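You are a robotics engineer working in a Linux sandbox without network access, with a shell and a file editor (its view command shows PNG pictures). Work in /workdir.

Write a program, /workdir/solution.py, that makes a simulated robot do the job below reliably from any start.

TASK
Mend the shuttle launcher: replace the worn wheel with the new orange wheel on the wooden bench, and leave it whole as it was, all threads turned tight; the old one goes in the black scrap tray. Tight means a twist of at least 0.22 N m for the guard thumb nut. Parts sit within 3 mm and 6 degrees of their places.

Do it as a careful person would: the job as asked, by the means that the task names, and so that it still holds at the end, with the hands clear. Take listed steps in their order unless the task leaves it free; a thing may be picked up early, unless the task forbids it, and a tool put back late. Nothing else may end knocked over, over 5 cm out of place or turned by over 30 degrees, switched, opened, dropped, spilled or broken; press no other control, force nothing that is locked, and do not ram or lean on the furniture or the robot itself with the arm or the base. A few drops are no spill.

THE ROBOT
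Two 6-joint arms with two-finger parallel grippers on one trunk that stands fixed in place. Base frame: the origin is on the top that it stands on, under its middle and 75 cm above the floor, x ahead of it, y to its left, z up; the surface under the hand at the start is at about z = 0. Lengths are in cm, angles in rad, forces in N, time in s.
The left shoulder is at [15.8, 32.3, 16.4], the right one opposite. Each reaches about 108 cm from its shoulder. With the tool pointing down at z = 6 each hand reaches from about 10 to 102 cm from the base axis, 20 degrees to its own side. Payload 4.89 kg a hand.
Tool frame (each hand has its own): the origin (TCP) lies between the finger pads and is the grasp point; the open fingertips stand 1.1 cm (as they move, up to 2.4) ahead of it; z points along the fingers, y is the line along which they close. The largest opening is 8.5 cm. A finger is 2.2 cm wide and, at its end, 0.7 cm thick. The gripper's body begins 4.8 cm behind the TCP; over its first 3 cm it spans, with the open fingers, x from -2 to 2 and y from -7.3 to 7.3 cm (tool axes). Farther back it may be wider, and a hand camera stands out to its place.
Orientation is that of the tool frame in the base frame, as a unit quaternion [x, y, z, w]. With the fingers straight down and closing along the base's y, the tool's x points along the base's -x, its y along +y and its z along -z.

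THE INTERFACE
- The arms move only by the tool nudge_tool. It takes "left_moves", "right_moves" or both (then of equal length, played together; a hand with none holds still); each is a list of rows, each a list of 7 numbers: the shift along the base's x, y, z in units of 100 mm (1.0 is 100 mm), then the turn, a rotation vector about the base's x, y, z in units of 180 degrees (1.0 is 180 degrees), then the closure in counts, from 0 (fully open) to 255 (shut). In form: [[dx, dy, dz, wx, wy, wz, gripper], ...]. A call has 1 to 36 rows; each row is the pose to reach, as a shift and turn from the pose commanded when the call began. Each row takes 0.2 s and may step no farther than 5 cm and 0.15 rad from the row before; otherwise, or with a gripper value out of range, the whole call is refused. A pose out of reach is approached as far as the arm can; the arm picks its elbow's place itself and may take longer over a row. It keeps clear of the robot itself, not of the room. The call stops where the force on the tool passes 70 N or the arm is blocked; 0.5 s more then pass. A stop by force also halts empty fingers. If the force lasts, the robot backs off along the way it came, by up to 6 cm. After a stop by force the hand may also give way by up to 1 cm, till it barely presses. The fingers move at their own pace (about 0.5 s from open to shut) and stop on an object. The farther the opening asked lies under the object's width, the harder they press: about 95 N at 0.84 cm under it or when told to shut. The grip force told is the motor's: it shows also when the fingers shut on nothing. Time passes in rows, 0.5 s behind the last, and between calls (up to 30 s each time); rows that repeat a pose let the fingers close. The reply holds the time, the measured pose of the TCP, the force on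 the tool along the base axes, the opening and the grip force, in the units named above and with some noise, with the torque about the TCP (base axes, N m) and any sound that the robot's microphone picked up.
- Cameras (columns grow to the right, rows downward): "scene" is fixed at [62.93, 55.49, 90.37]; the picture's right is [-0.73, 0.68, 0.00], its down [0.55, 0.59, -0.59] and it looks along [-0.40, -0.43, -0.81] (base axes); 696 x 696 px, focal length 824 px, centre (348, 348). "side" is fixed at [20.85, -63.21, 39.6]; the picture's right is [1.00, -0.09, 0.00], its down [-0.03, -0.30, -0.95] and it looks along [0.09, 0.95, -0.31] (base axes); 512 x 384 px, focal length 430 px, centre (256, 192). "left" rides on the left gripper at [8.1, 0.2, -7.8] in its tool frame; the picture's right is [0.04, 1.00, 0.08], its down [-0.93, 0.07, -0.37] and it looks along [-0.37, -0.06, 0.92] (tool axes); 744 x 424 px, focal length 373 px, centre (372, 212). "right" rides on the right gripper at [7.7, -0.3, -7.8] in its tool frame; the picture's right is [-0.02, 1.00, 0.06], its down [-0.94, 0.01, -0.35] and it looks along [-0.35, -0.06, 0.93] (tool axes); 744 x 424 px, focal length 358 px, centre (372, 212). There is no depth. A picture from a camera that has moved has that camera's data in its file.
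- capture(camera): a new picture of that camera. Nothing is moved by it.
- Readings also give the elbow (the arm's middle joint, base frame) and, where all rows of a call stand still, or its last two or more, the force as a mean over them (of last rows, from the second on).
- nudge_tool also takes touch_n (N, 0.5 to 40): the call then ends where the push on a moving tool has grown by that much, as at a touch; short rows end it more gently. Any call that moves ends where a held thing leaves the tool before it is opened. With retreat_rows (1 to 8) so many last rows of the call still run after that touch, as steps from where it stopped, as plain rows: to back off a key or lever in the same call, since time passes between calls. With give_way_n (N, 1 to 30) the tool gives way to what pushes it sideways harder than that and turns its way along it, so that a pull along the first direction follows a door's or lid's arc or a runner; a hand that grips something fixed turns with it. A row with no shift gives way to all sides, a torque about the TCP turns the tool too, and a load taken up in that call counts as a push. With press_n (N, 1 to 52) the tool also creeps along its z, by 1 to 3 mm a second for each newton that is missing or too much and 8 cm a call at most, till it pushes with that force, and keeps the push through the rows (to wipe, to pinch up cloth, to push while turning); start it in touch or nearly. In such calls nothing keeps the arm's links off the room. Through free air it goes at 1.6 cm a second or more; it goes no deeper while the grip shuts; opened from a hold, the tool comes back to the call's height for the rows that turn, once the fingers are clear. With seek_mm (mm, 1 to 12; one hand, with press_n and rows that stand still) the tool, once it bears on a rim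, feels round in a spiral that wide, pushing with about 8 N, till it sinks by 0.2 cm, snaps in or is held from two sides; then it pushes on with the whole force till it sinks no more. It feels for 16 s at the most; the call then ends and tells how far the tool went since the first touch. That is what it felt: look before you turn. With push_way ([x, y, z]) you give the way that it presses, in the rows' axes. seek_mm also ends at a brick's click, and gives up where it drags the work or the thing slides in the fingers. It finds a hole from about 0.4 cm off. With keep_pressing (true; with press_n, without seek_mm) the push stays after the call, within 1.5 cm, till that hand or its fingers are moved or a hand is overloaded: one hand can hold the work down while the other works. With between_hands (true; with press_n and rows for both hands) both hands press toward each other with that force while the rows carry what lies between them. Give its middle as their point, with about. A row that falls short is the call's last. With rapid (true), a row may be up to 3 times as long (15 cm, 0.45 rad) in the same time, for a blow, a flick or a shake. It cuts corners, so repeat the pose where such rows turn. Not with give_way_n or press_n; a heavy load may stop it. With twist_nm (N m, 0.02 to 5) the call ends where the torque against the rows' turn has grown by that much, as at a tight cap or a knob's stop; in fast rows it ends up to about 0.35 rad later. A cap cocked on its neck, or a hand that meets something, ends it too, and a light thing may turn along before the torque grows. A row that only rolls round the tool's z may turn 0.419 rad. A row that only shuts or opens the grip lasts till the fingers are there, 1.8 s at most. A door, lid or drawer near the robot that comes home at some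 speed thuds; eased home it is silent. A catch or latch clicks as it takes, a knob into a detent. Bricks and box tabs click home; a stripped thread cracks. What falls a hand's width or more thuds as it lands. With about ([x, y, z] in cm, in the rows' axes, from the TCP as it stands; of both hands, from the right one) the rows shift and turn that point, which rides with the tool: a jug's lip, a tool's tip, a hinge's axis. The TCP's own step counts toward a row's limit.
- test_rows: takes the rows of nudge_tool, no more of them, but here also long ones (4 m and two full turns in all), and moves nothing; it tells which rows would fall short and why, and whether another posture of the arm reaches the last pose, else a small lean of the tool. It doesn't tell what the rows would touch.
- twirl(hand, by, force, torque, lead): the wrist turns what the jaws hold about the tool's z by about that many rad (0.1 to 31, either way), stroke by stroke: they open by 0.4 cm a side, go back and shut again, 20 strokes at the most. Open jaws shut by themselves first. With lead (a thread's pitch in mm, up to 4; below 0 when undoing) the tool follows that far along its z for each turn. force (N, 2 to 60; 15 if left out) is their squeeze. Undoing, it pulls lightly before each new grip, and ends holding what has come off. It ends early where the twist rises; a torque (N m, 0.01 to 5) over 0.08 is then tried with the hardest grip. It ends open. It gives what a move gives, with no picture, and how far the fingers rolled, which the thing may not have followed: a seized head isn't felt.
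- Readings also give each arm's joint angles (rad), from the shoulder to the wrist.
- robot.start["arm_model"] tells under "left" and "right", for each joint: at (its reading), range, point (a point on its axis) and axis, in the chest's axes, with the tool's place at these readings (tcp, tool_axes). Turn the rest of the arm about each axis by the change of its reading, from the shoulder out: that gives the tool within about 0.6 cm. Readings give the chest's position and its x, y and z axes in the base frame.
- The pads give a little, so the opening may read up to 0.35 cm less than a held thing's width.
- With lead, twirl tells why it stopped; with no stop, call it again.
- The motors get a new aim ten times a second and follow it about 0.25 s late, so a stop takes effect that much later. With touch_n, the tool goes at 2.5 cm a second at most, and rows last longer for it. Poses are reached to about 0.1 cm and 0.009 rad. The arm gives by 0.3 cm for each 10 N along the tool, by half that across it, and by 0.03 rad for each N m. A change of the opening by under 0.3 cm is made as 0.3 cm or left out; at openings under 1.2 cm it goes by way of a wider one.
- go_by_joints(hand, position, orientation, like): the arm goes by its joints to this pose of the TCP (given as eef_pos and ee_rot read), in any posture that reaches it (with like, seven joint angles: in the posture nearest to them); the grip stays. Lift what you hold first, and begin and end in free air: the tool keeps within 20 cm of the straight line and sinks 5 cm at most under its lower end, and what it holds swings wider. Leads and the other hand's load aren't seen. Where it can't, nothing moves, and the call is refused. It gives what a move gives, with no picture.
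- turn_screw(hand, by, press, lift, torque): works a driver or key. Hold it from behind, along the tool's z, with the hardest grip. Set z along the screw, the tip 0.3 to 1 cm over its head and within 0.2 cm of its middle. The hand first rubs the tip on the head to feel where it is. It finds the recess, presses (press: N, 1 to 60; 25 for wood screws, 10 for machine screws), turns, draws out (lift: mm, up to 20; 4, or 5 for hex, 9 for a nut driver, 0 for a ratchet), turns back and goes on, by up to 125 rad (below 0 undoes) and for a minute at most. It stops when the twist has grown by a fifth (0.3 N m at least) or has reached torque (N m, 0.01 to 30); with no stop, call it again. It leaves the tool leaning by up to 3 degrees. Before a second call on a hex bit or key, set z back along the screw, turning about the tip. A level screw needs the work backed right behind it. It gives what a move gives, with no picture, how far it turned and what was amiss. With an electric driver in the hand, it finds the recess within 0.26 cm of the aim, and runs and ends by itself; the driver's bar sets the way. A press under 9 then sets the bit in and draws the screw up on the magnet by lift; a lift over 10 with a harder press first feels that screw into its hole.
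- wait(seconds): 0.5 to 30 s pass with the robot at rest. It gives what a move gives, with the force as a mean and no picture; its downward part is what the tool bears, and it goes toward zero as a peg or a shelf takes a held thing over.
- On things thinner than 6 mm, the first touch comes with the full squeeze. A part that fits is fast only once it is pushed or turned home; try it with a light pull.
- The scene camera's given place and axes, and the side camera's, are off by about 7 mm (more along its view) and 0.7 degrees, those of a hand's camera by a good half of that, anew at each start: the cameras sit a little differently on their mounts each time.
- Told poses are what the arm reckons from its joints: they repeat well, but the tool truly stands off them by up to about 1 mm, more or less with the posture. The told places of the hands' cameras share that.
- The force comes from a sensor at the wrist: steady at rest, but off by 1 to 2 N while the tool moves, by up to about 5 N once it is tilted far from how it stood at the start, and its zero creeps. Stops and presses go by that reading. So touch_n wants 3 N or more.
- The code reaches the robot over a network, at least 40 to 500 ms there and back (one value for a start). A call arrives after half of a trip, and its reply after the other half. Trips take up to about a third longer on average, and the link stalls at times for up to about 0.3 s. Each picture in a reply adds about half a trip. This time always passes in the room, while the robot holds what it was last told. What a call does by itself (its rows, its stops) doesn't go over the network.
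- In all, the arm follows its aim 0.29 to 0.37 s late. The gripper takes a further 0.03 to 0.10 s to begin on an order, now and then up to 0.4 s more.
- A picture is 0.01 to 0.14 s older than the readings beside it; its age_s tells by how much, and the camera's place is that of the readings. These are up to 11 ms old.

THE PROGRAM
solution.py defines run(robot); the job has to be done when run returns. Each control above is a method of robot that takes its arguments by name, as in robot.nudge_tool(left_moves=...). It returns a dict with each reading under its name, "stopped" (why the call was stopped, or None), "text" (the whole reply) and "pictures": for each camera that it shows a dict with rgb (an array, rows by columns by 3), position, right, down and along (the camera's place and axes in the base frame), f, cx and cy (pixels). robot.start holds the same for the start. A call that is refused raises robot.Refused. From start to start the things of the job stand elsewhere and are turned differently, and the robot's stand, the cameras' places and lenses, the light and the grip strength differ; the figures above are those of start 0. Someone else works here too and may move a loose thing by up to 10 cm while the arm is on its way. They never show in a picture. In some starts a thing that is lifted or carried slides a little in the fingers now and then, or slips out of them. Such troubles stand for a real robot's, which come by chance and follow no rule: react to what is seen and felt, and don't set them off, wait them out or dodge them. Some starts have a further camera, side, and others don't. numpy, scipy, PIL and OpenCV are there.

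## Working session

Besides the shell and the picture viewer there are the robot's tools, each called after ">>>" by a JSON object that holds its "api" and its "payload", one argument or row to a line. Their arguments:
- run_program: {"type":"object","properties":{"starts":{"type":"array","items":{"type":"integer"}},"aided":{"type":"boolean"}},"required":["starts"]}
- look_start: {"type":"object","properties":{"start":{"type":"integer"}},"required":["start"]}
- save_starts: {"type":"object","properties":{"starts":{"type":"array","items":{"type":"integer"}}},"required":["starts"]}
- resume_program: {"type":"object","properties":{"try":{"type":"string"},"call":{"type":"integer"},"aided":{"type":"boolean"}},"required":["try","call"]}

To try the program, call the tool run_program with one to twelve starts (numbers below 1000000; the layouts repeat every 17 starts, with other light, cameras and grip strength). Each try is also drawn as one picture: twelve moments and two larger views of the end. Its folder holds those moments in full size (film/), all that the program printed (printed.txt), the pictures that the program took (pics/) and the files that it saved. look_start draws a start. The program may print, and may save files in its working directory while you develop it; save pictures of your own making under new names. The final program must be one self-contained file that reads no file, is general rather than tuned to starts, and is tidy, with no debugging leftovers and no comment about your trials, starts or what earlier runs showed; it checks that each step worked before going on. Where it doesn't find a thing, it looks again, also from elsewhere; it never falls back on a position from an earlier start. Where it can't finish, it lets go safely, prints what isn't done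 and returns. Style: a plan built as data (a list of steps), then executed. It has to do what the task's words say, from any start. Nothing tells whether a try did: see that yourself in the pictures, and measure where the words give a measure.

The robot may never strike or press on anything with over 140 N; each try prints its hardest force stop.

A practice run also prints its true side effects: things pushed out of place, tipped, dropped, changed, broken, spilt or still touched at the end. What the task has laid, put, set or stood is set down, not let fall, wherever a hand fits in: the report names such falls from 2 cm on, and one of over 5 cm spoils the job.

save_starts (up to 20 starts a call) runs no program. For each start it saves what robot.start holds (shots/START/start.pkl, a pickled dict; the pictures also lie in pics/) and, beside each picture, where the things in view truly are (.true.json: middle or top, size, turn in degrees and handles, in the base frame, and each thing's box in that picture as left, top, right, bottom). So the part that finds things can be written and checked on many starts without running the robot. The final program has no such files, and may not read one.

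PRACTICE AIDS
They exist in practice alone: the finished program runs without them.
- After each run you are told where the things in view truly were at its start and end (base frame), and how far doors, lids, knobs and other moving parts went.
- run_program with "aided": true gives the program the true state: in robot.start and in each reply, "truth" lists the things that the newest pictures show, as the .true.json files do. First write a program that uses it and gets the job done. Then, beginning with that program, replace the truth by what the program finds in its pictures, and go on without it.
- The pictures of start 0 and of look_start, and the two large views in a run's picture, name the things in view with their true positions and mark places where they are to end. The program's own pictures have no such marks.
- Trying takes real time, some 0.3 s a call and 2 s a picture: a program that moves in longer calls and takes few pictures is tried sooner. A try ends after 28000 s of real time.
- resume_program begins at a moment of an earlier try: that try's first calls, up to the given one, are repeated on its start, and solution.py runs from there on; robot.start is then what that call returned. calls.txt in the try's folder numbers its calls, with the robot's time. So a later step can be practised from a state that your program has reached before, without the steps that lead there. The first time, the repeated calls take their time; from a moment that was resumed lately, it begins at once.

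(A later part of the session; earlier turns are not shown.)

```bash
cd /workdir && cat src/d_view.py src/e_find.py
```

```text
# ---------------------------------------------------------------- cameras

WOOD_TINT = np.array([0.24, 0.33])

# Colours by red over green and green over blue (as logarithms) and by brightness against the wood.
COLOURS = {
    "wood": lambda r, g, light: (np.hypot(r - WOOD_TINT[0], 0.8 * (g - WOOD_TINT[1])) < 0.17) & (light > 0.4),
    "yellow": lambda r, g, light: (g > 0.62) & (r < 0.42),
    "orange": lambda r, g, light: (r > 0.44) & (g > 0.33),
    "red": lambda r, g, light: (r > 0.42) & (g < 0.33),
    "brown": lambda r, g, light: (np.hypot(r - 0.2, g - 0.17) < 0.12) & (light < 0.8),
    "black": lambda r, g, light: (np.hypot(r, g) < 0.2) & (light < 0.9),
    "steel": lambda r, g, light: np.hypot(r, g) < 0.22,
    "paper": lambda r, g, light: (np.hypot(r, g) < 0.2) & (light > 0.7),
}


class View:
    """A picture of a hand camera, and where the hand stood."""

    def __init__(self, picture, tcp, tool_axes, opening):
        self.rgb = np.ascontiguousarray(picture["rgb"], np.uint8)
        self.told_place = np.array(picture["position"], float)
        self.told_turn = Rotation.from_matrix(np.column_stack([picture[k] for k in ("right", "down", "along")]))
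        self.focal, self.middle = picture["f"], np.array([picture["cx"], picture["cy"]]) - 0.5
        self.tcp, self.tool_axes, self.opening = tcp, tool_axes, opening
        shades = cv2.GaussianBlur(self.rgb.astype(np.float32), (0, 0), 1.0) + 10
        self.tints, self.light = -np.diff(np.log(shades)), shades.max(-1)
        self.correct(np.zeros(6), np.zeros(2))

    def correct(self, mount, cast):
        """Allow for how the camera truly sits against its told place, and for its colour cast."""
        self.place = self.told_place + self.told_turn.apply(mount[:3])
        self.axes = (self.told_turn * Rotation.from_rotvec(mount[3:])).as_matrix()
        self.cast = cast

    def shows(self, colour):
        r, g = np.moveaxis(self.tints - self.cast, -1, 0)
        wood = COLOURS["wood"](r, g, 1)
        return COLOURS[colour](r, g, self.light / np.median(self.light[wood] if wood.mean() > 0.03 else self.light))

    def project(self, points):
        local = (points - self.place) @ self.axes
        return self.middle + self.focal * local[..., :2] / np.maximum(local[..., 2:], 0.1)

    def rays(self, pixels):
        return unit(np.column_stack([(pixels - self.middle) / self.focal, np.ones(len(pixels))]) @ self.axes.T)

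    def sample(self, image, points):
        return cv2.remap(image.astype(np.float32), self.project(points).astype(np.float32), None, cv2.INTER_LINEAR)

    def unhidden(self):
        """Where the hand's own fingers do not cover the picture."""
        mask = np.ones(self.rgb.shape[:2], np.uint8)
        inner = self.opening / 2
        outline = [(inner - 0.2, 2.6), (inner + 1.2, 2.6), (inner + 2.4, -1.5), (inner - 0.3, -3), (7.5, -5)]
        for side in (-1, 1):
            corners = np.array([(x, side * y, z) for y, z in outline for x in (-1.5, 1.5)])
            pixels = self.project(self.tcp + corners @ self.tool_axes.T)
            cv2.fillConvexPoly(mask, cv2.convexHull(pixels.astype(np.int32)), 0)
        return mask


def crossings(a, b, pixels_a, pixels_b):
    """Where the rays of two views pass each other, and by how many pixels they miss."""
    ray_a, ray_b, base = a.rays(pixels_a), b.rays(pixels_b), b.place - a.place
    normal = np.cross(ray_a, ray_b)
    depth = dot(np.cross(base, ray_b), normal) / dot(normal, normal)
    return a.place + depth[:, None] * ray_a, a.focal * (unit(normal) @ base) / np.maximum(depth, 5)


def colour_cast(views):
    """How far the commonest warm tint in front of the robot lies off that of wood."""
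    bench = level_grid(np.array([28.0, 18.0, 0.0]), 28, 0.5)
    tints = np.vstack([view.sample(view.tints, bench).reshape(-1, 2) for view in views])
    counts, *edges = np.histogram2d(*tints.T, bins=50, range=[(0.08, 0.5), (0.1, 0.7)])
    peak = np.unravel_index(ndimage.gaussian_filter(counts, 2).argmax(), counts.shape)
    return np.array([ticks[k:k + 2].mean() for ticks, k in zip(edges, peak)]) - WOOD_TINT


def calibrate(views, trusted=()):
    """Correct one camera's views so that they agree with each other and with trusted ones.  Gives mount and cast."""
    cast = colour_cast(views)
    sift = cv2.SIFT_create(contrastThreshold=0.015, enable_precise_upscale=True)
    features = [(view, *sift.detectAndCompute(cv2.cvtColor(view.rgb, cv2.COLOR_RGB2GRAY), view.unhidden()))
                for view in [*views, *trusted]]
    pairs = []
    for (a, keys_a, looks_a), (b, keys_b, looks_b) in itertools.combinations(features, 2):
        if a not in views or min(len(keys_a), len(keys_b)) < 10 or np.linalg.norm(a.place - b.place) < 6:
            continue
        matches = [m for m, n in cv2.BFMatcher().knnMatch(looks_a, looks_b, k=2) if m.distance < 0.8 * n.distance]
        pixels = np.array([keys_a[m.queryIdx].pt + keys_b[m.trainIdx].pt for m in matches]).reshape(-1, 4)
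        pixels = np.unique(pixels, axis=0)
        points, miss = crossings(a, b, pixels[:, :2], pixels[:, 2:])
        sound = (abs(miss) < 25) & (points[:, 2] > -6) & (points[:, 2] < 32)
        pairs.append((a, b, pixels[sound, :2], pixels[sound, 2:]))

    def misses(mount):
        for view in views:
            view.correct(mount, cast)
        return np.concatenate([crossings(*pair)[1] for pair in pairs] + [mount / np.repeat([2.0, 0.03], 3)])

    mount = np.zeros(6)
    for slack in (4.0, 1.0, 0.4):
        mount = least_squares(misses, mount, loss="cauchy", f_scale=slack, x_scale=np.repeat([1, 0.02], 3)).x
    if (abs(misses(mount)) < 0.8).sum() < 60:
        raise Trouble("the pictures do not fit together")
    return mount, cast


# ---------------------------------------------------------------- finding things in pictures

@dataclass(frozen=True)
class Shape:
    """A part as seen from above, and where it is gripped.  Heights count from its foot."""
    colour: str
    half_length: float
    half_width: float
    corner: float
    core: float         # radius of a middle of another colour
    rim_height: float
    height: float
    grip_width: float = 0.0
    grip_height: float = 0.0

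    def scaled(self, scale):
        colour, *sizes = astuple(self)
        return Shape(colour, *(scale * size for size in sizes))

    @property
    def is_round(self):
        return self.corner == self.half_length

    def outside(self, offsets, yaw):
        """How far points, given from its middle, lie outside the outline."""
        along = abs(dot(offsets, heading(yaw))) - self.half_length + self.corner
        across = abs(dot(offsets, heading(yaw + np.pi / 2))) - self.half_width + self.corner
        return (np.hypot(np.maximum(along, 0), np.maximum(across, 0))
                + np.minimum(np.maximum(along, across), 0) - self.corner)

    def outline(self, yaw):
        """Points of the outline, from its middle, and their outward normals."""
        if self.is_round:
            normals = heading(np.linspace(0, 2 * np.pi, 72, endpoint=False))
            return self.corner * normals, normals
        points, normals = [], []
        for k, (out, run) in enumerate([(self.half_length, self.half_width), (self.half_width, self.half_length)] * 2):
            normal = heading(yaw + k * np.pi / 2)
            for t in np.arange(self.corner - run, run - self.corner, 0.4):
                points.append(out * normal + t * np.cross(UP, normal))
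                normals.append(normal)
        return np.array(points), np.array(normals)


NUT = Shape("black", 1.5, 1.5, 1.5, 0.6, 1.5, 1.5, 3.0, 0.25)
GUARD = Shape("yellow", 15.0, 2.4, 0.3, 0.0, 0.8, 2.8, 1.6, 1.05)
CAP = Shape("red", 1.2, 1.2, 1.2, 0.0, 1.7, 1.7, 2.4, 0.3)
FLANGE = Shape("steel", 2.0, 2.0, 2.0, 0.8, 0.8, 0.8, 4.0, 0.0)
NEW_WHEEL = Shape("orange", 4.5, 4.5, 4.5, 3.3, 2.0, 3.6, 3.6, 2.2)
WORN_WHEEL = Shape("brown", 4.5, 4.5, 4.5, 3.3, 2.0, 3.6, 3.6, 2.2)
TRAY = Shape("black", 7.4, 6.9, 1.2, 0.0, 2.7, 2.7)


def colour_share(views, colour, points):
    """For an array of points: the share of views that show the colour there, and how many see them."""
    shown, seen = 0, 0
    for view in views:
        unhidden = view.unhidden()
        shown += view.sample(view.shows(colour) * unhidden, points)
        seen += view.sample(unhidden, points)
    return shown / np.maximum(seen, 1), seen


def candidates(views, shape, foot, half):
    """Places (foot and yaw) near the given one where the shape's colour fills its outline, best first."""
    cell = float(np.clip(shape.half_length / 12, 0.12, 0.3))
    grid = level_grid(foot + 0.7 * shape.rim_height * UP, half + shape.half_length + 1, cell)
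    share, seen = colour_share(views, shape.colour, grid)
    seen = np.minimum(seen, 1)
    offsets = level_grid(np.zeros(3), np.hypot(shape.half_length, shape.half_width) + 1.2, cell)

    def mean_over(region):
        kernel = (region / region.sum()).astype(np.float32)
        filled, visible = (cv2.filter2D(a, -1, kernel, borderType=cv2.BORDER_CONSTANT) for a in (share, seen))
        return filled / np.maximum(visible, 0.6)

    yaws = [0.0] if shape.is_round else np.arange(0, np.pi, 0.02 * shape.half_width)
    scores = []
    for yaw in yaws:
        outside = shape.outside(offsets, yaw)
        body = (outside < 0) & (np.linalg.norm(offsets, axis=-1) >= shape.core)
        scores.append(mean_over(body) - mean_over((outside > 0) & (outside < 1)))
    score, turn = np.max(scores, 0), np.argmax(scores, 0)
    found = []
    while score.max() > 0.35 and len(found) < 8:
        peak = np.unravel_index(score.argmax(), score.shape)
        found.append((np.array([*grid[peak][:2], foot[2]]), yaws[turn[peak]], score[peak]))
        score[shape.outside(grid - grid[peak], found[-1][1]) < 1] = 0
    return found


def edge_rays(view, shape, foot, yaw, reach):
    """Rays to the strongest edges near the shape's silhouette, and the heights that they belong to."""
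    points, normals = shape.outline(yaw)
    points = points + foot
    heights = shape.rim_height * (dot(normals, view.place - points) < 0)
    steps = np.arange(-reach - 0.1, reach + 0.1, 0.02)
    tracks = (points + heights[:, None] * UP)[:, None] + steps[:, None] * normals[:, None]
    shades = view.sample(view.rgb, tracks)
    seen_slope, linear_slope = (np.linalg.norm(ndimage.gaussian_filter1d(a, 2.5, axis=1, order=1), axis=-1)
                                for a in (shades, shades ** 2.2))
    colour_ends = -ndimage.gaussian_filter1d(view.sample(view.shows(shape.colour), tracks), 6, axis=1, order=1)
    rough = steps[(seen_slope * (0.01 + colour_ends.clip(0)) * (abs(steps) < reach)).argmax(1)]
    best = (linear_slope * (abs(steps - rough[:, None]) < 0.09)).argmax(1)
    seen = view.sample(view.unhidden(), tracks).min(1) > 0.99
    return (tracks[np.arange(len(best)), best] - view.place)[seen], heights[seen]


@dataclass
class Fit:
    foot: np.ndarray
    yaw: float
    scale: float
    share: float        # of the outline that lies on edges
    oversize: float


def fit_outline(views, shape, foot, yaw, known=True):
    """Settle a place on the pictures' edges; unless they are known, its height and scale too."""
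    state = first = np.array([*foot, yaw, 1.0, 0.0])
    stiffness = np.array([0.02, 0.02, 50, 0.1, 500, 0.02] if known else [0.02, 0.02, 0.02, 0.1, 0.1, 50])
    for reach in (0.6, 0.4, 0.3):
        edges = [edge_rays(view, shape.scaled(state[4]), state[:3], state[3], reach) for view in views]
        rays, heights = (np.concatenate(column) for column in zip(*edges))
        eyes = np.repeat([view.place for view in views], [len(e[0]) for e in edges], 0)

        def misfit(s):
            points = eyes + rays * ((s[2] + heights - eyes[:, 2]) / rays[:, 2])[:, None]
            return np.concatenate([shape.scaled(s[4]).outside(points - s[:3], s[3]) - s[5], (s - first) * stiffness])

        for slack in (reach / 2, 0.04):
            state = least_squares(misfit, state, loss="cauchy", f_scale=slack).x
    share = (abs(misfit(state)[:len(rays)]) < 0.08).sum() / max(len(rays), 40)
    return Fit(state[:3], state[3], state[4], share, state[5])


class Launcher:
    """The bolted-down frame.  Its yaw points from the right stud to the left one."""
    STUD, SPINDLE = 13.5, 5.65                                   # from the middle
    WHEEL_SEAT, FLANGE_SEAT, CAP_SEAT, GUARD_SEAT, NUT_SEAT = 3.2, 6.8, 7.6, 9.85, 10.65
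    SPINDLE_TOP, STUD_TOP, TOP = 8.5, 11.75, 12.65

    def __init__(self, guard):
        self.scale, self.yaw = guard.scale, guard.yaw
        self.foot = guard.foot - self.scale * self.GUARD_SEAT * UP

    def point(self, along, across, height):
        return self.foot + self.scale * (along * heading(self.yaw) + across * heading(self.yaw - np.pi / 2) + height * UP)

    def capsules(self, with_guard):
        solids = [((-11, 0, 0.5), (11, 0, 0.5), 4.7)]
        solids += [((a, 0, 3), (a, 0, 10.8), 1.2) for a in (-self.STUD, self.STUD)]
        solids += [((a, 0, 3), (a, 0, 7.8), 1.7) for a in (-self.SPINDLE, self.SPINDLE)]
        if with_guard:
            solids += [((-14, c, 10), (14, c, 10), 1.0) for c in (-1.6, 1.6)] + [((-2.5, 0, 11.8), (2.5, 0, 11.8), 1.0)]
        return np.array([capsule(self.point(*a), self.point(*b), self.scale * radius) for a, b, radius in solids])

    def high_corners(self, with_guard):
        """Small balls round the corners that stand high enough to meet a shoulder."""
        radius, height = (NUT.half_width, self.NUT_SEAT + NUT.height + 0.3) if with_guard else (0.4, self.STUD_TOP)
        corners = [(stud + radius * np.sin(a), -radius * np.cos(a), height)
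                   for stud in (-self.STUD, self.STUD) for a in (-1, -0.5, 0, 0.5, 1)]
        if with_guard:
            corners += [(a, -GUARD.half_width, self.NUT_SEAT) for a in range(-15, 16, 2)]
            corners += [(a, -GUARD.grip_width / 2, self.TOP) for a in (-3, -1, 1, 3)]
        return np.array([capsule(point, point, 0.35) for point in itertools.starmap(self.point, corners)])

    def worn_seat(self, views):
        """The spindle whose tyre is not orange."""
        orange = {}
        for along in (-self.SPINDLE, self.SPINDLE):
            tyre = [[self.point(along + 3.9 * np.sin(a), side * 3.9 * np.cos(a), self.WHEEL_SEAT + 2)
                     for a in np.linspace(-0.6, 0.6, 13)] for side in (-1, 1)]
            orange[along] = colour_share(views, "orange", np.array(tyre))[0].mean()
        worn, sound = sorted(orange, key=orange.get)
        if orange[sound] < 0.15 + 2 * orange[worn]:
            raise Trouble("cannot tell the worn wheel from the sound one")
        return worn


def find_launcher(views):
    """Find the launcher by its yellow guard."""
    grid = level_grid(np.array([25.0, 25.0, 0.0]), 50, 0.5)
    height = max(np.arange(8, 13, 0.25), key=lambda z: (colour_share(views, "yellow", grid + z * UP)[0] ** 4).sum())
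    for foot, yaw, _ in candidates(views, GUARD, np.array([25, 25, height - 0.6]), 35):
        guard = fit_outline(views, GUARD, foot, yaw, known=False)
        along = np.arange(-20, 20, 0.1)[:, None] * heading(guard.yaw)
        margins = [guard.foot + along + side * heading(guard.yaw + np.pi / 2) + GUARD.rim_height * UP for side in (-1.9, 1.9)]
        plate = along[colour_share(views, "yellow", np.array(margins))[0].mean(0) > 0.5]
        if len(plate) < 200:
            continue
        scale = np.linalg.norm(plate[-1] - plate[0]) / (2 * GUARD.half_length)
        guard = fit_outline(views, GUARD.scaled(scale), guard.foot + (plate[0] + plate[-1]) / 2, guard.yaw, known=False)
        guard.scale *= scale
        if guard.share > 0.4 and abs(guard.scale - 1) < 0.15:
            return Launcher(guard)
    raise Trouble("cannot find the launcher")


class Bench:
    """Where the bench is bare, and the leaflets that lean on it."""
    HALF, CELL, CLUTTER_HEIGHT = 65, 0.5, 5.5

    def __init__(self, views, height):
        self.height = height
        self.grid = level_grid(np.array([25.0, 20.0, height]), self.HALF, self.CELL)
        wood, seen = colour_share(views, "wood", self.grid)
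        bare = (wood > 0.3) & (seen > 0.9)
        self.room = ndimage.distance_transform_edt(bare) * self.CELL
        paper = ~bare & (colour_share(views, "paper", self.grid)[0] > 0.3) & (self.grid[..., 0] > 25)
        paper = ndimage.binary_closing(ndimage.binary_opening(paper, np.ones((2, 5))), np.ones((15, 9)))
        paper = ndimage.binary_opening(paper & ~bare, np.ones((13, 13)))
        front = paper.argmax(0)
        self.leaflets = [NOTHING]
        for k in range(4, len(front) - 4, 5):
            if front[k] and bare[front[k] - 8:front[k], k].any() and abs(front[k + 2] - front[k - 2]) < 4:
                foot = self.grid[front[k], k]
                self.leaflets += [capsule(foot, foot + 19 * heading(lean) + 28 * UP, 1.0) for lean in (-0.35, 0.35)]
        self.leaflets = np.vstack(self.leaflets)

    def avoid(self, point):
        self.room = np.minimum(self.room, np.linalg.norm((self.grid - point)[..., :2], axis=-1))

    def room_at(self, points):
        cells = np.round((points - self.grid[0, 0])[..., :2] / self.CELL).astype(int).clip(0, len(self.grid) - 1)
        return self.room[cells[..., 0], cells[..., 1]]

    def gaps(self, points):
        """Distance from points to the bench and to whatever stands on it."""
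        above = points[..., 2] - self.height
        return np.minimum(above, np.hypot(self.room_at(points), np.maximum(above - self.CLUTTER_HEIGHT, 0)))
```

```bash
cd /workdir && cat src/f_hand.py
```

```text
# ---------------------------------------------------------------- moving a hand

MOST_ROWS = 36
REST_POSE = {"right": np.array([32, -14, 36, 0, 0.0]), "left": np.array([-7.4, 26, 64, -np.pi / 2, 0])}
ALL_YAWS = np.radians(np.arange(-300.0, 301, 5))
CAMERA_PLACE = np.array([7.9, 0, -7.8])     # in the tool's frame, roughly: it serves for aiming only


class Hand:
    """One arm: where it is, what it holds, and how it gets somewhere without meeting anything."""

    def __init__(self, job, name):
        self.job, self.name = job, name
        self.opening = FULL_OPENING
        self.load = None
        self.strength = None    # of the full grip
        self.calibration = None
        self.other = None
        self.barred = []        # poses at which the arm fell short
        self.take_measured()

    def reading(self, key):
        return np.array(self.job.readings[f"{self.name}_{key}"], float)

    @property
    def force(self):
        steady = f"{self.name}_mean force" in self.job.readings
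        return self.reading("mean force" if steady else "contact_force")

    @property
    def measured(self):
        axes, joints = Rotation.from_quat(self.reading("ee_rot")).as_matrix(), self.reading("joint angles")
        near = SIDE[self.name] * (joints[0] - joints[-1])
        pose = np.array([0, 0, 0, near + wrap(np.arctan2(-axes[0, 1], axes[1, 1]) - near), np.arcsin(axes[2, 0])])
        pose[:3] = self.reading("eef_pos") - tool_frames(pose)[0]
        return pose

    def take_measured(self):
        """Take the measured pose for the commanded one, from which rows count."""
        self.aim = self.reading("eef_pos"), Rotation.from_quat(self.reading("ee_rot"))
        self.pose = self.measured

    def follow_measured(self):
        """Draw the commanded pose to the measured one, but for what is only the joints' friction."""
        shift = self.aim[0] - self.reading("eef_pos")
        turn = (self.aim[1] * Rotation.from_quat(self.reading("ee_rot")).inv()).as_rotvec()
        self.take_measured()
        self.aim = (self.aim[0] + 0.7 * shift * (abs(shift) < 0.15),
                    Rotation.from_rotvec(0.7 * turn * (abs(turn) < 0.015)) * self.aim[1])

    def nudge(self, poses, **options):
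        tcp, axes = tool_frames(poses)
        turns = Rotation.from_matrix(axes)
        rows = np.column_stack([(tcp - self.aim[0]) / 10, (turns * self.aim[1].inv()).as_rotvec() / np.pi,
                                np.full(len(tcp), 255 * np.clip(1 - self.opening / FULL_OPENING, 0, 1))])
        reply = self.job.hear(self.job.robot.nudge_tool(**{f"{self.name}_moves": rows.tolist()}, **options))
        self.aim, self.pose = (tcp[-1], turns[-1]), poses[-1]
        return reply

    def play(self, poses, opening=None, bound=False, **options):
        """Run through poses, a row each.  Tells whether the hand was stopped by a touch.

        A bound hand is one that something may hold off its aim.
        """
        self.opening = self.opening if opening is None else opening
        for batch in np.array_split(np.array(poses, float), -(-len(poses) // MOST_ROWS)):
            way = np.vstack([self.pose, batch])
            reply = self.nudge(batch, **options)
            short = "out of reach" in reply["text"] or (reply["stopped"] and not options)
            if reply["stopped"] or short or not bound:
                self.follow_measured()
            self.check_load()
            if short:
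                self.back_off(way)
                raise Trouble(f"the {self.name} hand fell short ({reply['stopped'] or 'out of reach'})")
            if reply["stopped"]:
                return True
        return False

    def back_off(self, way):
        """Go back a little along the way, and keep clear of this pose from now on."""
        self.barred.append(self.pose)
        reached = effort(way - self.pose).argmin()
        self.nudge(line(self.pose, way[max(reached - 2, 0)]))
        self.follow_measured()

    def check_load(self):
        if self.load and self.reading("gripper_width") < self.load.shape.grip_width - 0.8:
            part, self.load = self.load, None
            part.foot = np.array([*self.pose[:2], self.job.bench.height])
            raise Trouble(f"the {part.name} slipped out of the fingers")

    def clearance(self, poses, load=None):
        """The room left round the arm and its load at each pose, with the other arm at rest."""
        poses = np.array(poses, float)
        leeway, _, links = postures(self.name, poses)
        reached = leeway > -0.05
        room = np.full(len(poses), -np.inf)
        links = links[reached]
        body = np.vstack([postures(self.other.name, REST_POSE[self.other.name][None])[2][0], TRUNK])
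        least = [8 * leeway[reached],
                 (gaps(links[:, OWN_PAIRS[0]], links[:, OWN_PAIRS[1]]) - LINK_BERTH[OWN_PAIRS[0]]).min(1),
                 (gaps(links[:, 1:, None], body).min(2) - LINK_BERTH[1:]).min(1)]
        least += [effort((poses[reached] - pose) * [1, 1, 0.3, 1, 1]) - 1.5 for pose in self.barred]
        bench, launcher = self.job.bench, self.job.launcher
        if bench:
            bulky = links[:, BULKY_LINKS]
            things = np.vstack([launcher.capsules(self.job.guard_on), bench.leaflets])
            corners = launcher.high_corners(self.job.guard_on)
            least += [(gaps(bulky[:, :, None], things).min(2) - ROOM_BERTH[BULKY_LINKS]).min(1),
                      2 * (gaps(links[:, UPPER_LINK, None], corners).min(1) - ROOM_BERTH[UPPER_LINK])]
            least += [(bench.gaps(ends) - bulky[..., 6]).min(1) - 0.5 for ends in (bulky[..., :3], bulky[..., 3:6])]
        if load:
            swept = load.capsules(poses[reached])[:, None]
            least += [gaps(swept, near).min(1) - 1.0 for near in (np.vstack([body, bench.leaflets]), links[:, :3])]
        room[reached] = np.min(least, 0)
        return room

    def route(self, goal):
        """Corners of a clear way to the goal: straight if it can be, else by the shortest detour found."""
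        enough = np.clip(self.clearance([self.pose, goal], self.load).min() - 0.3, -2, 0)

        def clear(a, b):
            return self.clearance(line(a, b, 2.0, 0.1), self.load).min() >= enough

        if clear(self.pose, goal):
            return [goal]
        chance = np.random.default_rng(0)
        floor = min(self.pose[2], goal[2])
        for corners, tries in ((1, 300), (2, 1500)):
            shares = np.sort(chance.random((tries, corners, 1)), 1)
            spread = chance.random((tries, 1, 1)) * [18, 18, 15, 1.5, 0.5]
            vias = self.pose + shares * (goal - self.pose) + spread * chance.normal(size=(tries, corners, 5))
            vias[..., 2] = floor + abs(vias[..., 2] - floor)
            vias[..., 4] = np.clip(vias[..., 4], -0.9, 0.9)
            vias = vias[self.clearance(vias.reshape(-1, 5), self.load).reshape(tries, corners).min(1) > 0.5]
            ways = [np.array([self.pose, *via, goal]) for via in vias]
            for way in sorted(ways, key=lambda way: effort(np.diff(way, axis=0)).sum()):
                if all(map(clear, way, way[1:])):
                    return list(way[1:])
        return []

    def travel(self, goal, opening=None):
        """Go through free air to the goal."""
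        corners = [self.pose] + self.route(np.array(goal, float))
        if len(corners) == 1:
            raise Trouble(f"the {self.name} hand has no clear way")
        self.play(np.vstack([line(a, b) for a, b in zip(corners, corners[1:])] + [goal]), opening)

    def go_straight(self, pose):
        self.play([*line(self.pose, pose, 2.5), pose])

    def roll_to(self, pose, opening=None, bound=False):
        """Set the fingers, then turn about the upright line between them."""
        start = changed(pose, z=self.pose[2], yaw=self.pose[3])
        self.play([start, *line(start, pose, turn=0.14 if abs(pose[4]) > 1e-6 else 0.4), pose], opening, bound)

    def feel_down(self, pose, beyond):
        """Sink slowly to a little beyond the pose, or till something is touched.  Gives the height left."""
        self.play(line(changed(pose, z=self.pose[2]), changed(pose, z=pose[2] - beyond), 0.2), touch_n=4)
        return self.pose[2] - pose[2]

    def rise(self):
        """Go straight up to the height at which hands travel."""
        if self.job.bench and self.pose[2] < self.job.travel_height - 0.3:
            self.play(line(self.pose, changed(self.pose, z=self.job.travel_height), 2.0))

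    def grip(self, part):
        self.play([self.pose], 0.0, bound=True)
        if abs(self.reading("gripper_width") - part.shape.grip_width + 0.05) > 0.3:
            raise Trouble(f"the fingers did not close on the {part.name}")
        self.strength = self.reading("finger_force")

    def release(self):
        self.load = None
        self.play([self.pose], self.reading("gripper_width") + 1.4)

    def capture(self):
        picture = self.job.robot.capture(camera=self.name)["pictures"][self.name]
        view = View(picture, self.reading("eef_pos"), Rotation.from_quat(self.reading("ee_rot")).as_matrix(),
                    self.reading("gripper_width"))
        if self.calibration:
            view.correct(*self.calibration)
        return view

    def viewpoints(self, eye, tilts):
        """The clear poses that put the camera at the eye."""
        poses = np.vstack([poses_at(eye, ALL_YAWS[::3], tilt) for tilt in np.radians(tilts)])
        tcp, axes = tool_frames(poses)
        poses[:, :3] += eye - tcp - axes @ CAMERA_PLACE
        poses[:, 2] = np.maximum(poses[:, 2], self.job.travel_height)
        return poses[self.clearance(poses) > 1]

    def look_at(self, target, distance):
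        """Take a picture from as nearly straight above the target as the arm gets; None if it can't."""
        inward = unit((np.array([35, -35 * SIDE[self.name], 0]) - target) * [1, 1, 0])
        for slant in (0, 0.15, 0.3):
            poses = self.viewpoints(target + distance * (UP + slant * inward), (15, 30))
            for pose in sorted(poses, key=lambda pose: effort(pose - self.pose))[:6:3]:
                if self.route(pose):
                    self.travel(pose, FULL_OPENING)
                    return self.capture()
        return None
```

```bash
cd /workdir && cat src/g_job.py
```

```text
# ---------------------------------------------------------------- the job

SURVEY_POSES = [(32, -8, 34, 0, 10), (24, 8, 22, 0, 35), (28, 27, 34, 0, 15), (28, 34, 34, -80, 35), (26, 8, 28, -90, 25),
                (26, 0, 34, 180, 15), (26, 22, 34, 180, 30), (24, 14, 22, 130, 0), (28, 18, 34, 90, 5)]
GRIP_TILTS = np.radians([0, 10, 20, 30, 40, -15, -30])
NUT_TILTS = np.radians([0, 10, 15, 20, 30, 40, 45, -10, -20, -30, -35])
LEAD = 0.125 / (2 * np.pi)      # of the studs' thread, in cm for each rad
THREAD_LENGTH = 0.8
TIGHT_TORQUES = 0.38, 0.27      # N m: the aim, and the least that will do if the pads slip
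ATTEMPTS = 5
DOWNWARD = [0, 0, -1]


@dataclass(eq=False)
class Part:
    name: str
    shape: Shape
    foot: np.ndarray            # where it was last seen or left
    yaw: float
    seat: np.ndarray = None     # where its foot belongs in the launcher
    pin_top: float = 0.0        # the height of the stud or spindle that it goes over

    @property
    def is_seated(self):
        return self.seat is not None and np.linalg.norm(self.foot - self.seat) < 1

    def capsules(self, poses):
        shape = self.shape
        middle = poses[:, :3] + UP * (shape.rim_height / 2 - shape.grip_height)
        reach = (shape.half_length - shape.half_width) * heading(poses[:, 3])
        return np.column_stack([middle - reach, middle + reach, np.full(len(poses), shape.half_width)])


class Job:
    def __init__(self, robot):
        self.robot, self.readings, self.last_sound = robot, robot.start, ""
        self.launcher = self.bench = self.travel_height = self.guard_place = None
        self.views, self.parts = [], {}
        self.right, self.left = self.hands = Hand(self, "right"), Hand(self, "left")
        self.right.other, self.left.other = self.left, self.right

    def hear(self, reply):
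        self.readings = reply
        self.last_sound = reply["text"].partition("heard:")[2] or self.last_sound
        return reply

    def heard(self, sound):
        """Whether this was the last sound."""
        return sound in self.last_sound

    @property
    def guard_on(self):
        return self.parts["guard"].is_seated

    # ---- looking

    def bring_in(self, hand):
        """Send the other hand to rest, and make sure that this one's camera is calibrated."""
        if effort(hand.other.pose - REST_POSE[hand.other.name]) > 2:
            hand.other.travel(REST_POSE[hand.other.name])
        if not hand.calibration:
            views = []
            for share, along, across, height, tilt in ((0.2, 12, 12, 42, 30), (0.4, 0, 14, 42, 15), (0.5, 14, 4, 32, 35),
                                                       (0.7, 2, 8, 34, 10), (0.9, 8, 16, 44, 25)):
                poses = hand.viewpoints(self.launcher.point(along, across, height), [tilt])
                if len(poses):
                    hand.travel(poses[int(share * len(poses))], FULL_OPENING)
                    views.append(hand.capture())
            hand.calibration = calibrate(views, self.views)

    def sightings(self, view, part, near, half):
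        """Places in the view that look like the part and are no other known thing, nearest first."""
        def is_other(foot):
            if any(other is not part and not other.is_seated and other.shape.outside(foot - other.foot, other.yaw) < 0
                   and other.shape.colour in ("black", "steel") and other.shape.is_round for other in self.parts.values()):
                return True
            return part.shape.half_length < 3 and not part.is_seated and any(
                score > 0.5 and np.linalg.norm(old - foot) < 1 for old, _, score in candidates(self.views, part.shape, foot, 1))

        found = [(foot, yaw) for foot, yaw, _ in candidates([view], part.shape, near, half) if not is_other(foot)]
        return sorted(found, key=lambda place: np.linalg.norm(place[0] - part.foot))

    def check_place(self, hand, part, near):
        """Look straight down at a place; if the part is there, note exactly where."""
        shape = part.shape
        view = hand.look_at(near + shape.rim_height * UP, 16 + 1.4 * shape.half_length)
        for foot, yaw in self.sightings(view, part, near, 3)[:2] if view else []:
            if np.linalg.norm(foot - near) > 4:
                continue
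            fit = fit_outline([view], shape, foot, yaw)
            if fit.share > 0.35 if shape == TRAY else fit.share > 0.6 and abs(fit.oversize) < 0.1 + 0.025 * shape.half_width:
                part.foot, part.yaw = fit.foot, fit.yaw
                return True
        return False

    def locate(self, hand, part):
        """Find the part: where it was left, or else anywhere round there."""
        self.bring_in(hand)
        if self.check_place(hand, part, part.foot):
            return
        last = np.array([*part.foot[:2], self.bench.height])
        for seeker in (hand, hand.other):
            self.bring_in(seeker)
            for shift in ((0, 0), (10, -18), (-12, -18), (-12, 0), (-12, 18), (10, 18), (0, -40), (0, 40)):
                near = last + [*shift, 0]
                view = seeker.look_at(near, 42)
                for foot, _ in self.sightings(view, part, near, 24)[:3] if view else []:
                    if self.check_place(seeker, part, foot):
                        return
        raise Trouble(f"cannot find the {part.name}")

    # ---- choosing grips and places

    def room_on_bench(self, points, part):
        room = self.bench.room_at(points)
        for other in [*self.parts.values(), self.guard_place]:
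            if other and other.name != part.name and not other.is_seated:
                room = np.minimum(room, other.shape.outside(points - other.foot, other.yaw))
        return room

    def ease(self, hand, part, poses):
        """The room that the arm has on its way down to each pose."""
        heights = np.linspace(poses[0, 2], max(self.travel_height, poses[0, 2]), 4)
        return np.min([hand.clearance(changed(poses, z=z), part) for z in heights], 0)

    def best_grip(self, hand, part, foot, yaw, tilt):
        """The handiest pose that holds the part at a place, with its merit; (None, -inf) if there is none."""
        yaws = ALL_YAWS[::2] if part.shape.is_round else yaw + np.pi * np.arange(-2, 3)
        poses = poses_at(foot + part.shape.grip_height * UP, yaws, tilt)
        ease = self.ease(hand, part, poses)
        merit = np.where(ease > 0, np.interp(ease, [0, 1, 2.5], [-8, 1, 2.5]) - 0.1 * abs(yaws - hand.pose[3]), -np.inf)
        for side in (-1, 1):
            finger = foot + side * (part.shape.grip_width / 2 + 1) * heading(yaws + np.pi / 2)
            merit += np.clip(self.room_on_bench(finger, part), 0, 1.5) * (part.shape.half_length < 3)
        return (poses[merit.argmax()], merit.max()) if ease.max() > 0 else (None, -np.inf)

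    def choose_grip(self, part, *places):
        """The hand and its poses, all of one tilt, that hold the part where it is and at the further places."""
        choices = []
        for hand, tilt in itertools.product(self.hands, GRIP_TILTS):
            poses, merits = zip(*(self.best_grip(hand, part, *place, tilt) for place in [(part.foot, part.yaw), *places]))
            choices.append((sum(merits) - 2 * abs(tilt) - (tilt < 0) - 6 * (hand is self.left), hand, poses))
        merit, hand, poses = max(choices, key=lambda choice: choice[0])
        if merit == -np.inf:
            raise Trouble(f"no hand reaches the {part.name}")
        return hand, *poses

    def free_place(self, hand, part, tilt):
        """A pose that sets the part on bare bench, near to where it belongs."""
        shape = part.shape
        feet = self.bench.grid[::3, ::3].reshape(-1, 3)
        feet = feet[self.bench.room_at(feet) > shape.half_width]
        yaws = [0.0] if shape.is_round else self.launcher.yaw + np.radians(np.arange(-90, 90, 10))
        spine = np.linspace(-1, 1, 15)[:, None, None] * (shape.half_length - shape.half_width)
        options = []
        for yaw in yaws:
            margin = self.room_on_bench(feet + spine * heading(yaw), part).min(0) - max(shape.half_width + 1.5, 4.5)
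            cost = np.linalg.norm(feet - part.seat, axis=1) - 4 * np.minimum(margin, 3)
            cost += 0 if shape.is_round else 10 * abs(yaw - self.launcher.yaw)
            options += [(c, foot, yaw) for c, foot in zip(cost[margin > 0], feet[margin > 0])]
        options.sort(key=lambda option: option[0])
        for least in (1.5, 0):
            refused = []
            for _, foot, yaw in options:
                if all(np.linalg.norm(foot - other) + 10 * abs(yaw - turn) > 4 for other, turn in refused):
                    pose, _ = self.best_grip(hand, part, foot, yaw, tilt)
                    if pose is not None and self.ease(hand, part, pose[None])[0] > least:
                        return pose
                    refused.append((foot, yaw))
        raise Trouble(f"no free place for the {part.name}")

    def choose_strokes(self, nut):
        """The hand that turns this nut fastest, its pose in mid-stroke, and half a stroke's angle."""
        choices = []
        for hand, tilt in itertools.product(self.hands, NUT_TILTS):
            poses = poses_at(nut.seat + nut.shape.grip_height * UP, ALL_YAWS, tilt)
            clear = np.min([hand.clearance(poses + [0, 0, lift, 0, 0]) for lift in (0, 1.8)], 0) > 0
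            for (run,) in ndimage.find_objects(ndimage.label(clear)[0]):
                middle, angle = poses[run].mean(0), np.ptp(ALL_YAWS[run])
                if angle > 0.4 and self.ease(hand, nut, middle[None])[0] > 0:
                    seconds_a_rad = (2.8 if tilt else 1.0) + 3.5 / angle
                    choices.append((seconds_a_rad + 0.5 * abs(tilt) + 0.5 * (hand is self.left), hand, middle, angle / 2))
        for _, hand, middle, half in sorted(choices, key=lambda choice: choice[0]):
            if nut.is_seated or self.best_grip(hand, nut, nut.foot, 0.0, middle[4])[0] is not None:
                return hand, middle, half
        raise Trouble(f"no hand can turn the {nut.name}")

    # ---- handling

    def reach_round(self, hand, part, pose):
        """Bring the open fingers down round the part."""
        shape = part.shape
        self.bring_in(hand)
        hand.travel(changed(pose, z=self.travel_height), shape.grip_width + 1.6)
        hand.go_straight(changed(pose, z=part.foot[2] + shape.height + 0.5))
        flush = shape.grip_height == 0 and not part.is_seated
        if hand.feel_down(pose, 0.8 if flush else 0) > 0.4:
            raise Trouble(f"the fingers met something above the {part.name}")
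        if self.readings["stopped"]:
            hand.play([changed(pose, z=hand.pose[2] + 0.3)])

    def pick_up(self, hand, part, pose):
        self.reach_round(hand, part, pose)
        hand.grip(part)
        hand.load = part
        if part.is_seated:
            hand.play(line(hand.pose, hand.pose + [0, 0, part.pin_top - part.foot[2] + 1.5, 0, 0], 0.3))
        hand.rise()

    def set_down(self, hand, pose):
        """Lower the load till it stands, and let go."""
        part = hand.load
        hand.travel(changed(pose, z=self.travel_height))
        hand.play(line(hand.pose, changed(pose, z=pose[2] + Bench.CLUTTER_HEIGHT), 2.5))
        if not hand.play(line(hand.pose, changed(pose, z=pose[2] + 1), 0.5), touch_n=6):
            hand.feel_down(pose, 1.0)
        if hand.pose[2] > pose[2] + 0.9:
            self.bench.avoid(pose[:3])
            raise Trouble(f"the {part.name} met something on its way down")
        part.foot, part.yaw = pose[:3] - part.shape.grip_height * UP, pose[3]
        hand.release()
        hand.rise()

    def slip_over_pin(self, hand, pose, tolerance):
        """Lower the load over its stud or spindle, feeling for the hole if it bears on the rim."""
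        part = hand.load
        above = changed(pose, z=part.pin_top + part.shape.grip_height + 0.6)
        hand.travel(changed(pose, z=self.travel_height))
        hand.go_straight(above)
        for _ in range(2):
            if hand.feel_down(changed(hand.pose, z=pose[2]), 0.5) < tolerance:
                return
            hand.play([hand.pose] * 2, press_n=8, seek_mm=5, push_way=DOWNWARD)
        if hand.feel_down(changed(hand.pose, z=pose[2]), 0.5) > tolerance:
            raise Trouble(f"the {part.name} did not go on")

    def stroke(self, hand, start, angle, squeeze, nut):
        """Take a new grip on the nut at the start pose and turn it by the angle, following its thread."""
        end = start + [0, 0, LEAD * angle, angle, 0]
        hand.roll_to(start, nut.shape.grip_width + 1.0)
        hand.roll_to(end, nut.shape.grip_width - squeeze, bound=True)
        return end

    def holds_fast(self, hand, pose):
        """Try the gripped part with a light pull."""
        hand.play([pose + [0, 0, 0.45, 0, 0]] * 3, bound=True)
        held = hand.measured[2] < pose[2] + 0.25
        if held:
            hand.play([pose], bound=True)
        return held

    def recover(self):
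        """After a trouble: set down what the hands hold, and lift them clear."""
        for hand in self.hands:
            if hand.load:
                hand.rise()
                self.set_down(hand, self.free_place(hand, hand.load, hand.pose[4]))
            elif self.bench and hand.pose[2] < self.travel_height - 0.3:
                hand.release()
                hand.rise()

    # ---- the steps

    def make_room(self):
        """Lift both hands, and stand the left arm up out of the right one's way."""
        rows = [[0, 0, 0.4 * k, 0, 0, 0, 0] for k in (1, 2)]
        self.hear(self.robot.nudge_tool(left_moves=rows, right_moves=rows))
        tcp, axes = tool_frames(REST_POSE["left"])
        joints = np.insert(postures("left", REST_POSE["left"][None])[1][0], 2, 0)
        self.hear(self.robot.go_by_joints(hand="left", position=tcp.tolist(), like=joints.tolist(),
                                          orientation=Rotation.from_matrix(axes).as_quat().tolist()))
        for hand in self.hands:
            hand.take_measured()
        if abs(self.left.reading("joint angles") - joints).max() > 0.1:
            raise Trouble("the left arm did not get to its rest")

    def survey(self):
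        """Look over the bench, calibrate the right camera, and find the launcher and the loose things."""
        views = []
        for pose in np.array(SURVEY_POSES, float):
            self.right.travel([*pose[:3], *np.radians(pose[3:])])
            views.append(self.right.capture())
        self.views += views
        self.right.calibration = calibrate(self.views)
        frame = find_launcher(self.views)
        spindle = frame.worn_seat(self.views)
        for name, shape, along, height, pin in (
                ("right nut", NUT, -frame.STUD, frame.NUT_SEAT, frame.STUD_TOP),
                ("left nut", NUT, frame.STUD, frame.NUT_SEAT, frame.STUD_TOP),
                ("guard", GUARD, 0, frame.GUARD_SEAT, frame.STUD_TOP),
                ("cap", CAP, spindle, frame.CAP_SEAT, frame.SPINDLE_TOP),
                ("flange", FLANGE, spindle, frame.FLANGE_SEAT, frame.SPINDLE_TOP),
                ("worn wheel", WORN_WHEEL, spindle, frame.WHEEL_SEAT, frame.SPINDLE_TOP),
                ("new wheel", NEW_WHEEL, spindle, frame.WHEEL_SEAT, frame.SPINDLE_TOP)):
            seat = frame.point(along, 0, height)
            self.parts[name] = Part(name, shape.scaled(frame.scale), seat.copy(), frame.yaw, seat, frame.point(0, 0, pin)[2])
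        self.parts["tray"] = Part("tray", TRAY, frame.foot, frame.yaw)
        for name, along, spread in (("new wheel", -26, 25), ("tray", 26, 3)):
            part, beside = self.parts[name], frame.point(along, 0, 0)
            found = candidates(self.views, part.shape, beside, spread)
            part.foot, part.yaw = found[0][:2] if found else (beside, frame.yaw)
        self.launcher, self.bench = frame, Bench(self.views, frame.foot[2])
        self.travel_height = frame.point(0, 0, frame.TOP + 4)[2]
        guard = self.parts["guard"]
        hand, grip = self.choose_grip(guard)
        place = self.free_place(hand, guard, grip[4])
        self.guard_place = Part("guard", guard.shape, place[:3], place[3])

    def unscrew(self, nut):
        hand, _, _ = self.choose_strokes(nut)
        self.locate(hand, nut)
        if not nut.is_seated:
            return
        nut.seat = nut.foot.copy()
        hand, middle, half = self.choose_strokes(nut)
        place = self.free_place(hand, nut, middle[4])
        self.reach_round(hand, nut, middle)
        hand.grip(nut)
        for turned in np.arange(0, 2 * THREAD_LENGTH / LEAD, 2 * half):
            start = middle + [0, 0, min(LEAD * turned, THREAD_LENGTH), -half, 0]
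            end = self.stroke(hand, start, 2 * half, 1.5 if turned < 2 else 0.8, nut)
            if not self.holds_fast(hand, end):
                break
        else:
            raise Trouble(f"the {nut.name} does not come off")
        hand.grip(nut)
        if hand.play(line(hand.pose, changed(hand.pose, z=middle[2] + 1.8), 0.2), touch_n=12):
            raise Trouble(f"the {nut.name} still holds")
        hand.load = nut
        hand.play(line(hand.pose, changed(hand.pose, yaw=middle[3])))
        hand.rise()
        self.set_down(hand, place)

    def take_off(self, part):
        hand, _ = self.choose_grip(part)
        if part.name != "flange" or not part.is_seated:
            self.locate(hand, part)
        if not part.is_seated:
            return
        if part.name == "cap":
            for name in ("cap", "flange", "worn wheel", "new wheel"):
                other = self.parts[name]
                if other.is_seated:
                    other.foot[:2] = part.foot[:2]
                other.seat[:2] = part.foot[:2]
        if part.name == "guard":
            part.seat, self.launcher.yaw = part.foot.copy(), part.yaw
        hand, grip = self.choose_grip(part)
        place = self.free_place(hand, part, grip[4])
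        self.pick_up(hand, part, grip)
        self.set_down(hand, place)

    def scrap(self, wheel, tray):
        floor = 0.4 * UP
        hand, _, _ = self.choose_grip(wheel, (tray.foot + floor, 0.0))
        if not wheel.is_seated:
            self.locate(hand, wheel)
        self.locate(hand, tray)
        hand, grip, place = self.choose_grip(wheel, (tray.foot + floor, 0.0))
        self.pick_up(hand, wheel, grip)
        self.set_down(hand, place)
        self.locate(hand, wheel)

    def fit(self, part):
        seat = part.seat, self.launcher.yaw
        self.locate(self.choose_grip(part, seat)[0], part)
        hand, grip, place = self.choose_grip(part, seat)
        self.pick_up(hand, part, grip)
        self.slip_over_pin(hand, place, min(0.55 * (part.pin_top - part.seat[2]), 0.6))
        part.foot, part.yaw = part.seat.copy(), self.launcher.yaw
        hand.release()
        hand.rise()

    def press_home(self, cap):
        hand, pose = self.choose_grip(cap)
        top = changed(pose, z=cap.seat[2] + cap.shape.height)
        self.bring_in(hand)
        hand.travel(changed(top, z=self.travel_height), 0.0)
        hand.go_straight(changed(top, z=top[2] + 0.8))
        hand.feel_down(top, 0.5)
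        for force in (25, 40, 52):
            if not self.heard("snap"):
                hand.play([hand.pose] * 10, press_n=force, push_way=DOWNWARD)
        if not self.heard("snap"):
            hand.play([hand.pose - [0, 0, 0.3, 0, 0]] * 5)
        hand.play([hand.pose] * 10, press_n=2, push_way=DOWNWARD)
        hand.rise()
        if not self.heard("snap"):
            self.reach_round(hand, cap, pose)
            hand.grip(cap)
            if not self.holds_fast(hand, pose):
                raise Trouble("the cap did not snap home")
            hand.release()
            hand.rise()

    def start_thread(self, hand, nut, middle, half):
        """Fetch the nut, and turn it on its stud till it stays there under a light pull."""
        top = middle + [0, 0, THREAD_LENGTH, half, 0]
        self.pick_up(hand, nut, self.best_grip(hand, nut, nut.foot, 0.0, middle[4])[0])
        hand.travel(changed(middle, z=self.travel_height))
        hand.go_straight(changed(middle, z=middle[2] + 2.2))
        for seek in (False, True, True):
            hand.go_straight(changed(top, z=middle[2] + 1.8))
            push = 5 + max(hand.force[2], 0)
            hand.feel_down(top, 0.5)
            if seek:
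                hand.play([hand.pose] * 2, press_n=push + 3, seek_mm=5, push_way=DOWNWARD)
            hand.play(line(hand.pose, changed(hand.pose, yaw=top[3] - min(2 * half, 3))), press_n=push, push_way=DOWNWARD)
            if self.holds_fast(hand, hand.pose):
                nut.foot = nut.seat.copy()
                hand.release()
                return
            hand.go_straight(changed(hand.pose, z=middle[2] + 1.8))
        raise Trouble(f"the {nut.name} does not take the thread")

    def screw_on(self, nut):
        self.locate(self.choose_strokes(nut)[0], nut)
        hand, middle, half = self.choose_strokes(nut)
        top = middle + [0, 0, THREAD_LENGTH, half, 0]
        if nut.is_seated:
            self.reach_round(hand, nut, middle)
            turned = THREAD_LENGTH / LEAD
        else:
            self.start_thread(hand, nut, middle, half)
            turned = min(2 * half, 3)
        yaws, idle_torques = middle[3] + half * np.linspace(-1, 1, 4), []
        for yaw in yaws:
            hand.roll_to(changed(top, yaw=yaw))
            idle_torques.append(hand.reading("wrist_torque")[2])
        torques, nips = [0, 0], 0
        pose = changed(top, yaw=middle[3] - half)
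        while np.median(torques[-3:]) < np.interp(nips, [7, 14], TIGHT_TORQUES):
            if turned > 2.5 * THREAD_LENGTH / LEAD or nips > 40:
                raise Trouble(f"the {nut.name} does not get tight")
            bearing = max(torques[-2:]) > 0.15
            nips = (nips + 1) * bearing
            angle = 0.1 if bearing else min(2 * half, max(THREAD_LENGTH / LEAD - 4 - turned, 0.8))
            squeeze = min(0.25 + 12 / hand.strength + 0.35 * (nips // 2), 1.7)
            if pose[3] - angle < middle[3] - half - 0.01:
                pose = self.stroke(hand, top - [0, 0, min(LEAD * turned, THREAD_LENGTH), 0, 0], -angle, squeeze, nut)
            else:
                end = pose - [0, 0, 0, angle, 0]
                hand.play([pose, *line(pose, end), end], nut.shape.grip_width - squeeze, bound=True)
                pose = end
            turned += angle
            torques.append(hand.reading("wrist_torque")[2] - np.interp(pose[3], yaws, idle_torques))
        hand.release()
        hand.go_straight(changed(hand.pose, z=middle[2] + 1.8))
        hand.roll_to(changed(middle, z=middle[2] + 1.8))
        hand.rise()

    def stand_clear(self):
        for hand in self.hands:
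            if effort(hand.pose - REST_POSE[hand.name]) > 2:
                hand.travel(REST_POSE[hand.name], FULL_OPENING)


PLAN = [
    (Job.make_room,),
    (Job.survey,),
    (Job.unscrew, "right nut"),
    (Job.unscrew, "left nut"),
    (Job.take_off, "guard"),
    (Job.take_off, "cap"),
    (Job.take_off, "flange"),
    (Job.scrap, "worn wheel", "tray"),
    (Job.fit, "new wheel"),
    (Job.fit, "flange"),
    (Job.fit, "cap"),
    (Job.press_home, "cap"),
    (Job.fit, "guard"),
    (Job.screw_on, "right nut"),
    (Job.screw_on, "left nut"),
    (Job.stand_clear,),
]


def describe(step):
    return " ".join([step[0].__name__.replace("_", " "), *step[1:2]])


def carry_out(job, step):
    """Do one step, trying again after a trouble.  Tells whether it got done."""
    action, *names = step
    for attempt in range(ATTEMPTS):
        try:
            if attempt:
                job.recover()
            action(job, *(job.parts[name] for name in names))
            return True
        except (Trouble, job.robot.Refused) as trouble:
            print(f"{describe(step)}: {trouble}")
    return False


def run(robot):
    job = Job(robot)
    for done, step in enumerate(PLAN):
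        if not carry_out(job, step):
            carry_out(job, (Job.recover,))
            print("Not done: " + ", ".join(map(describe, PLAN[done:])))
            return
    print("The launcher is mended.")
```

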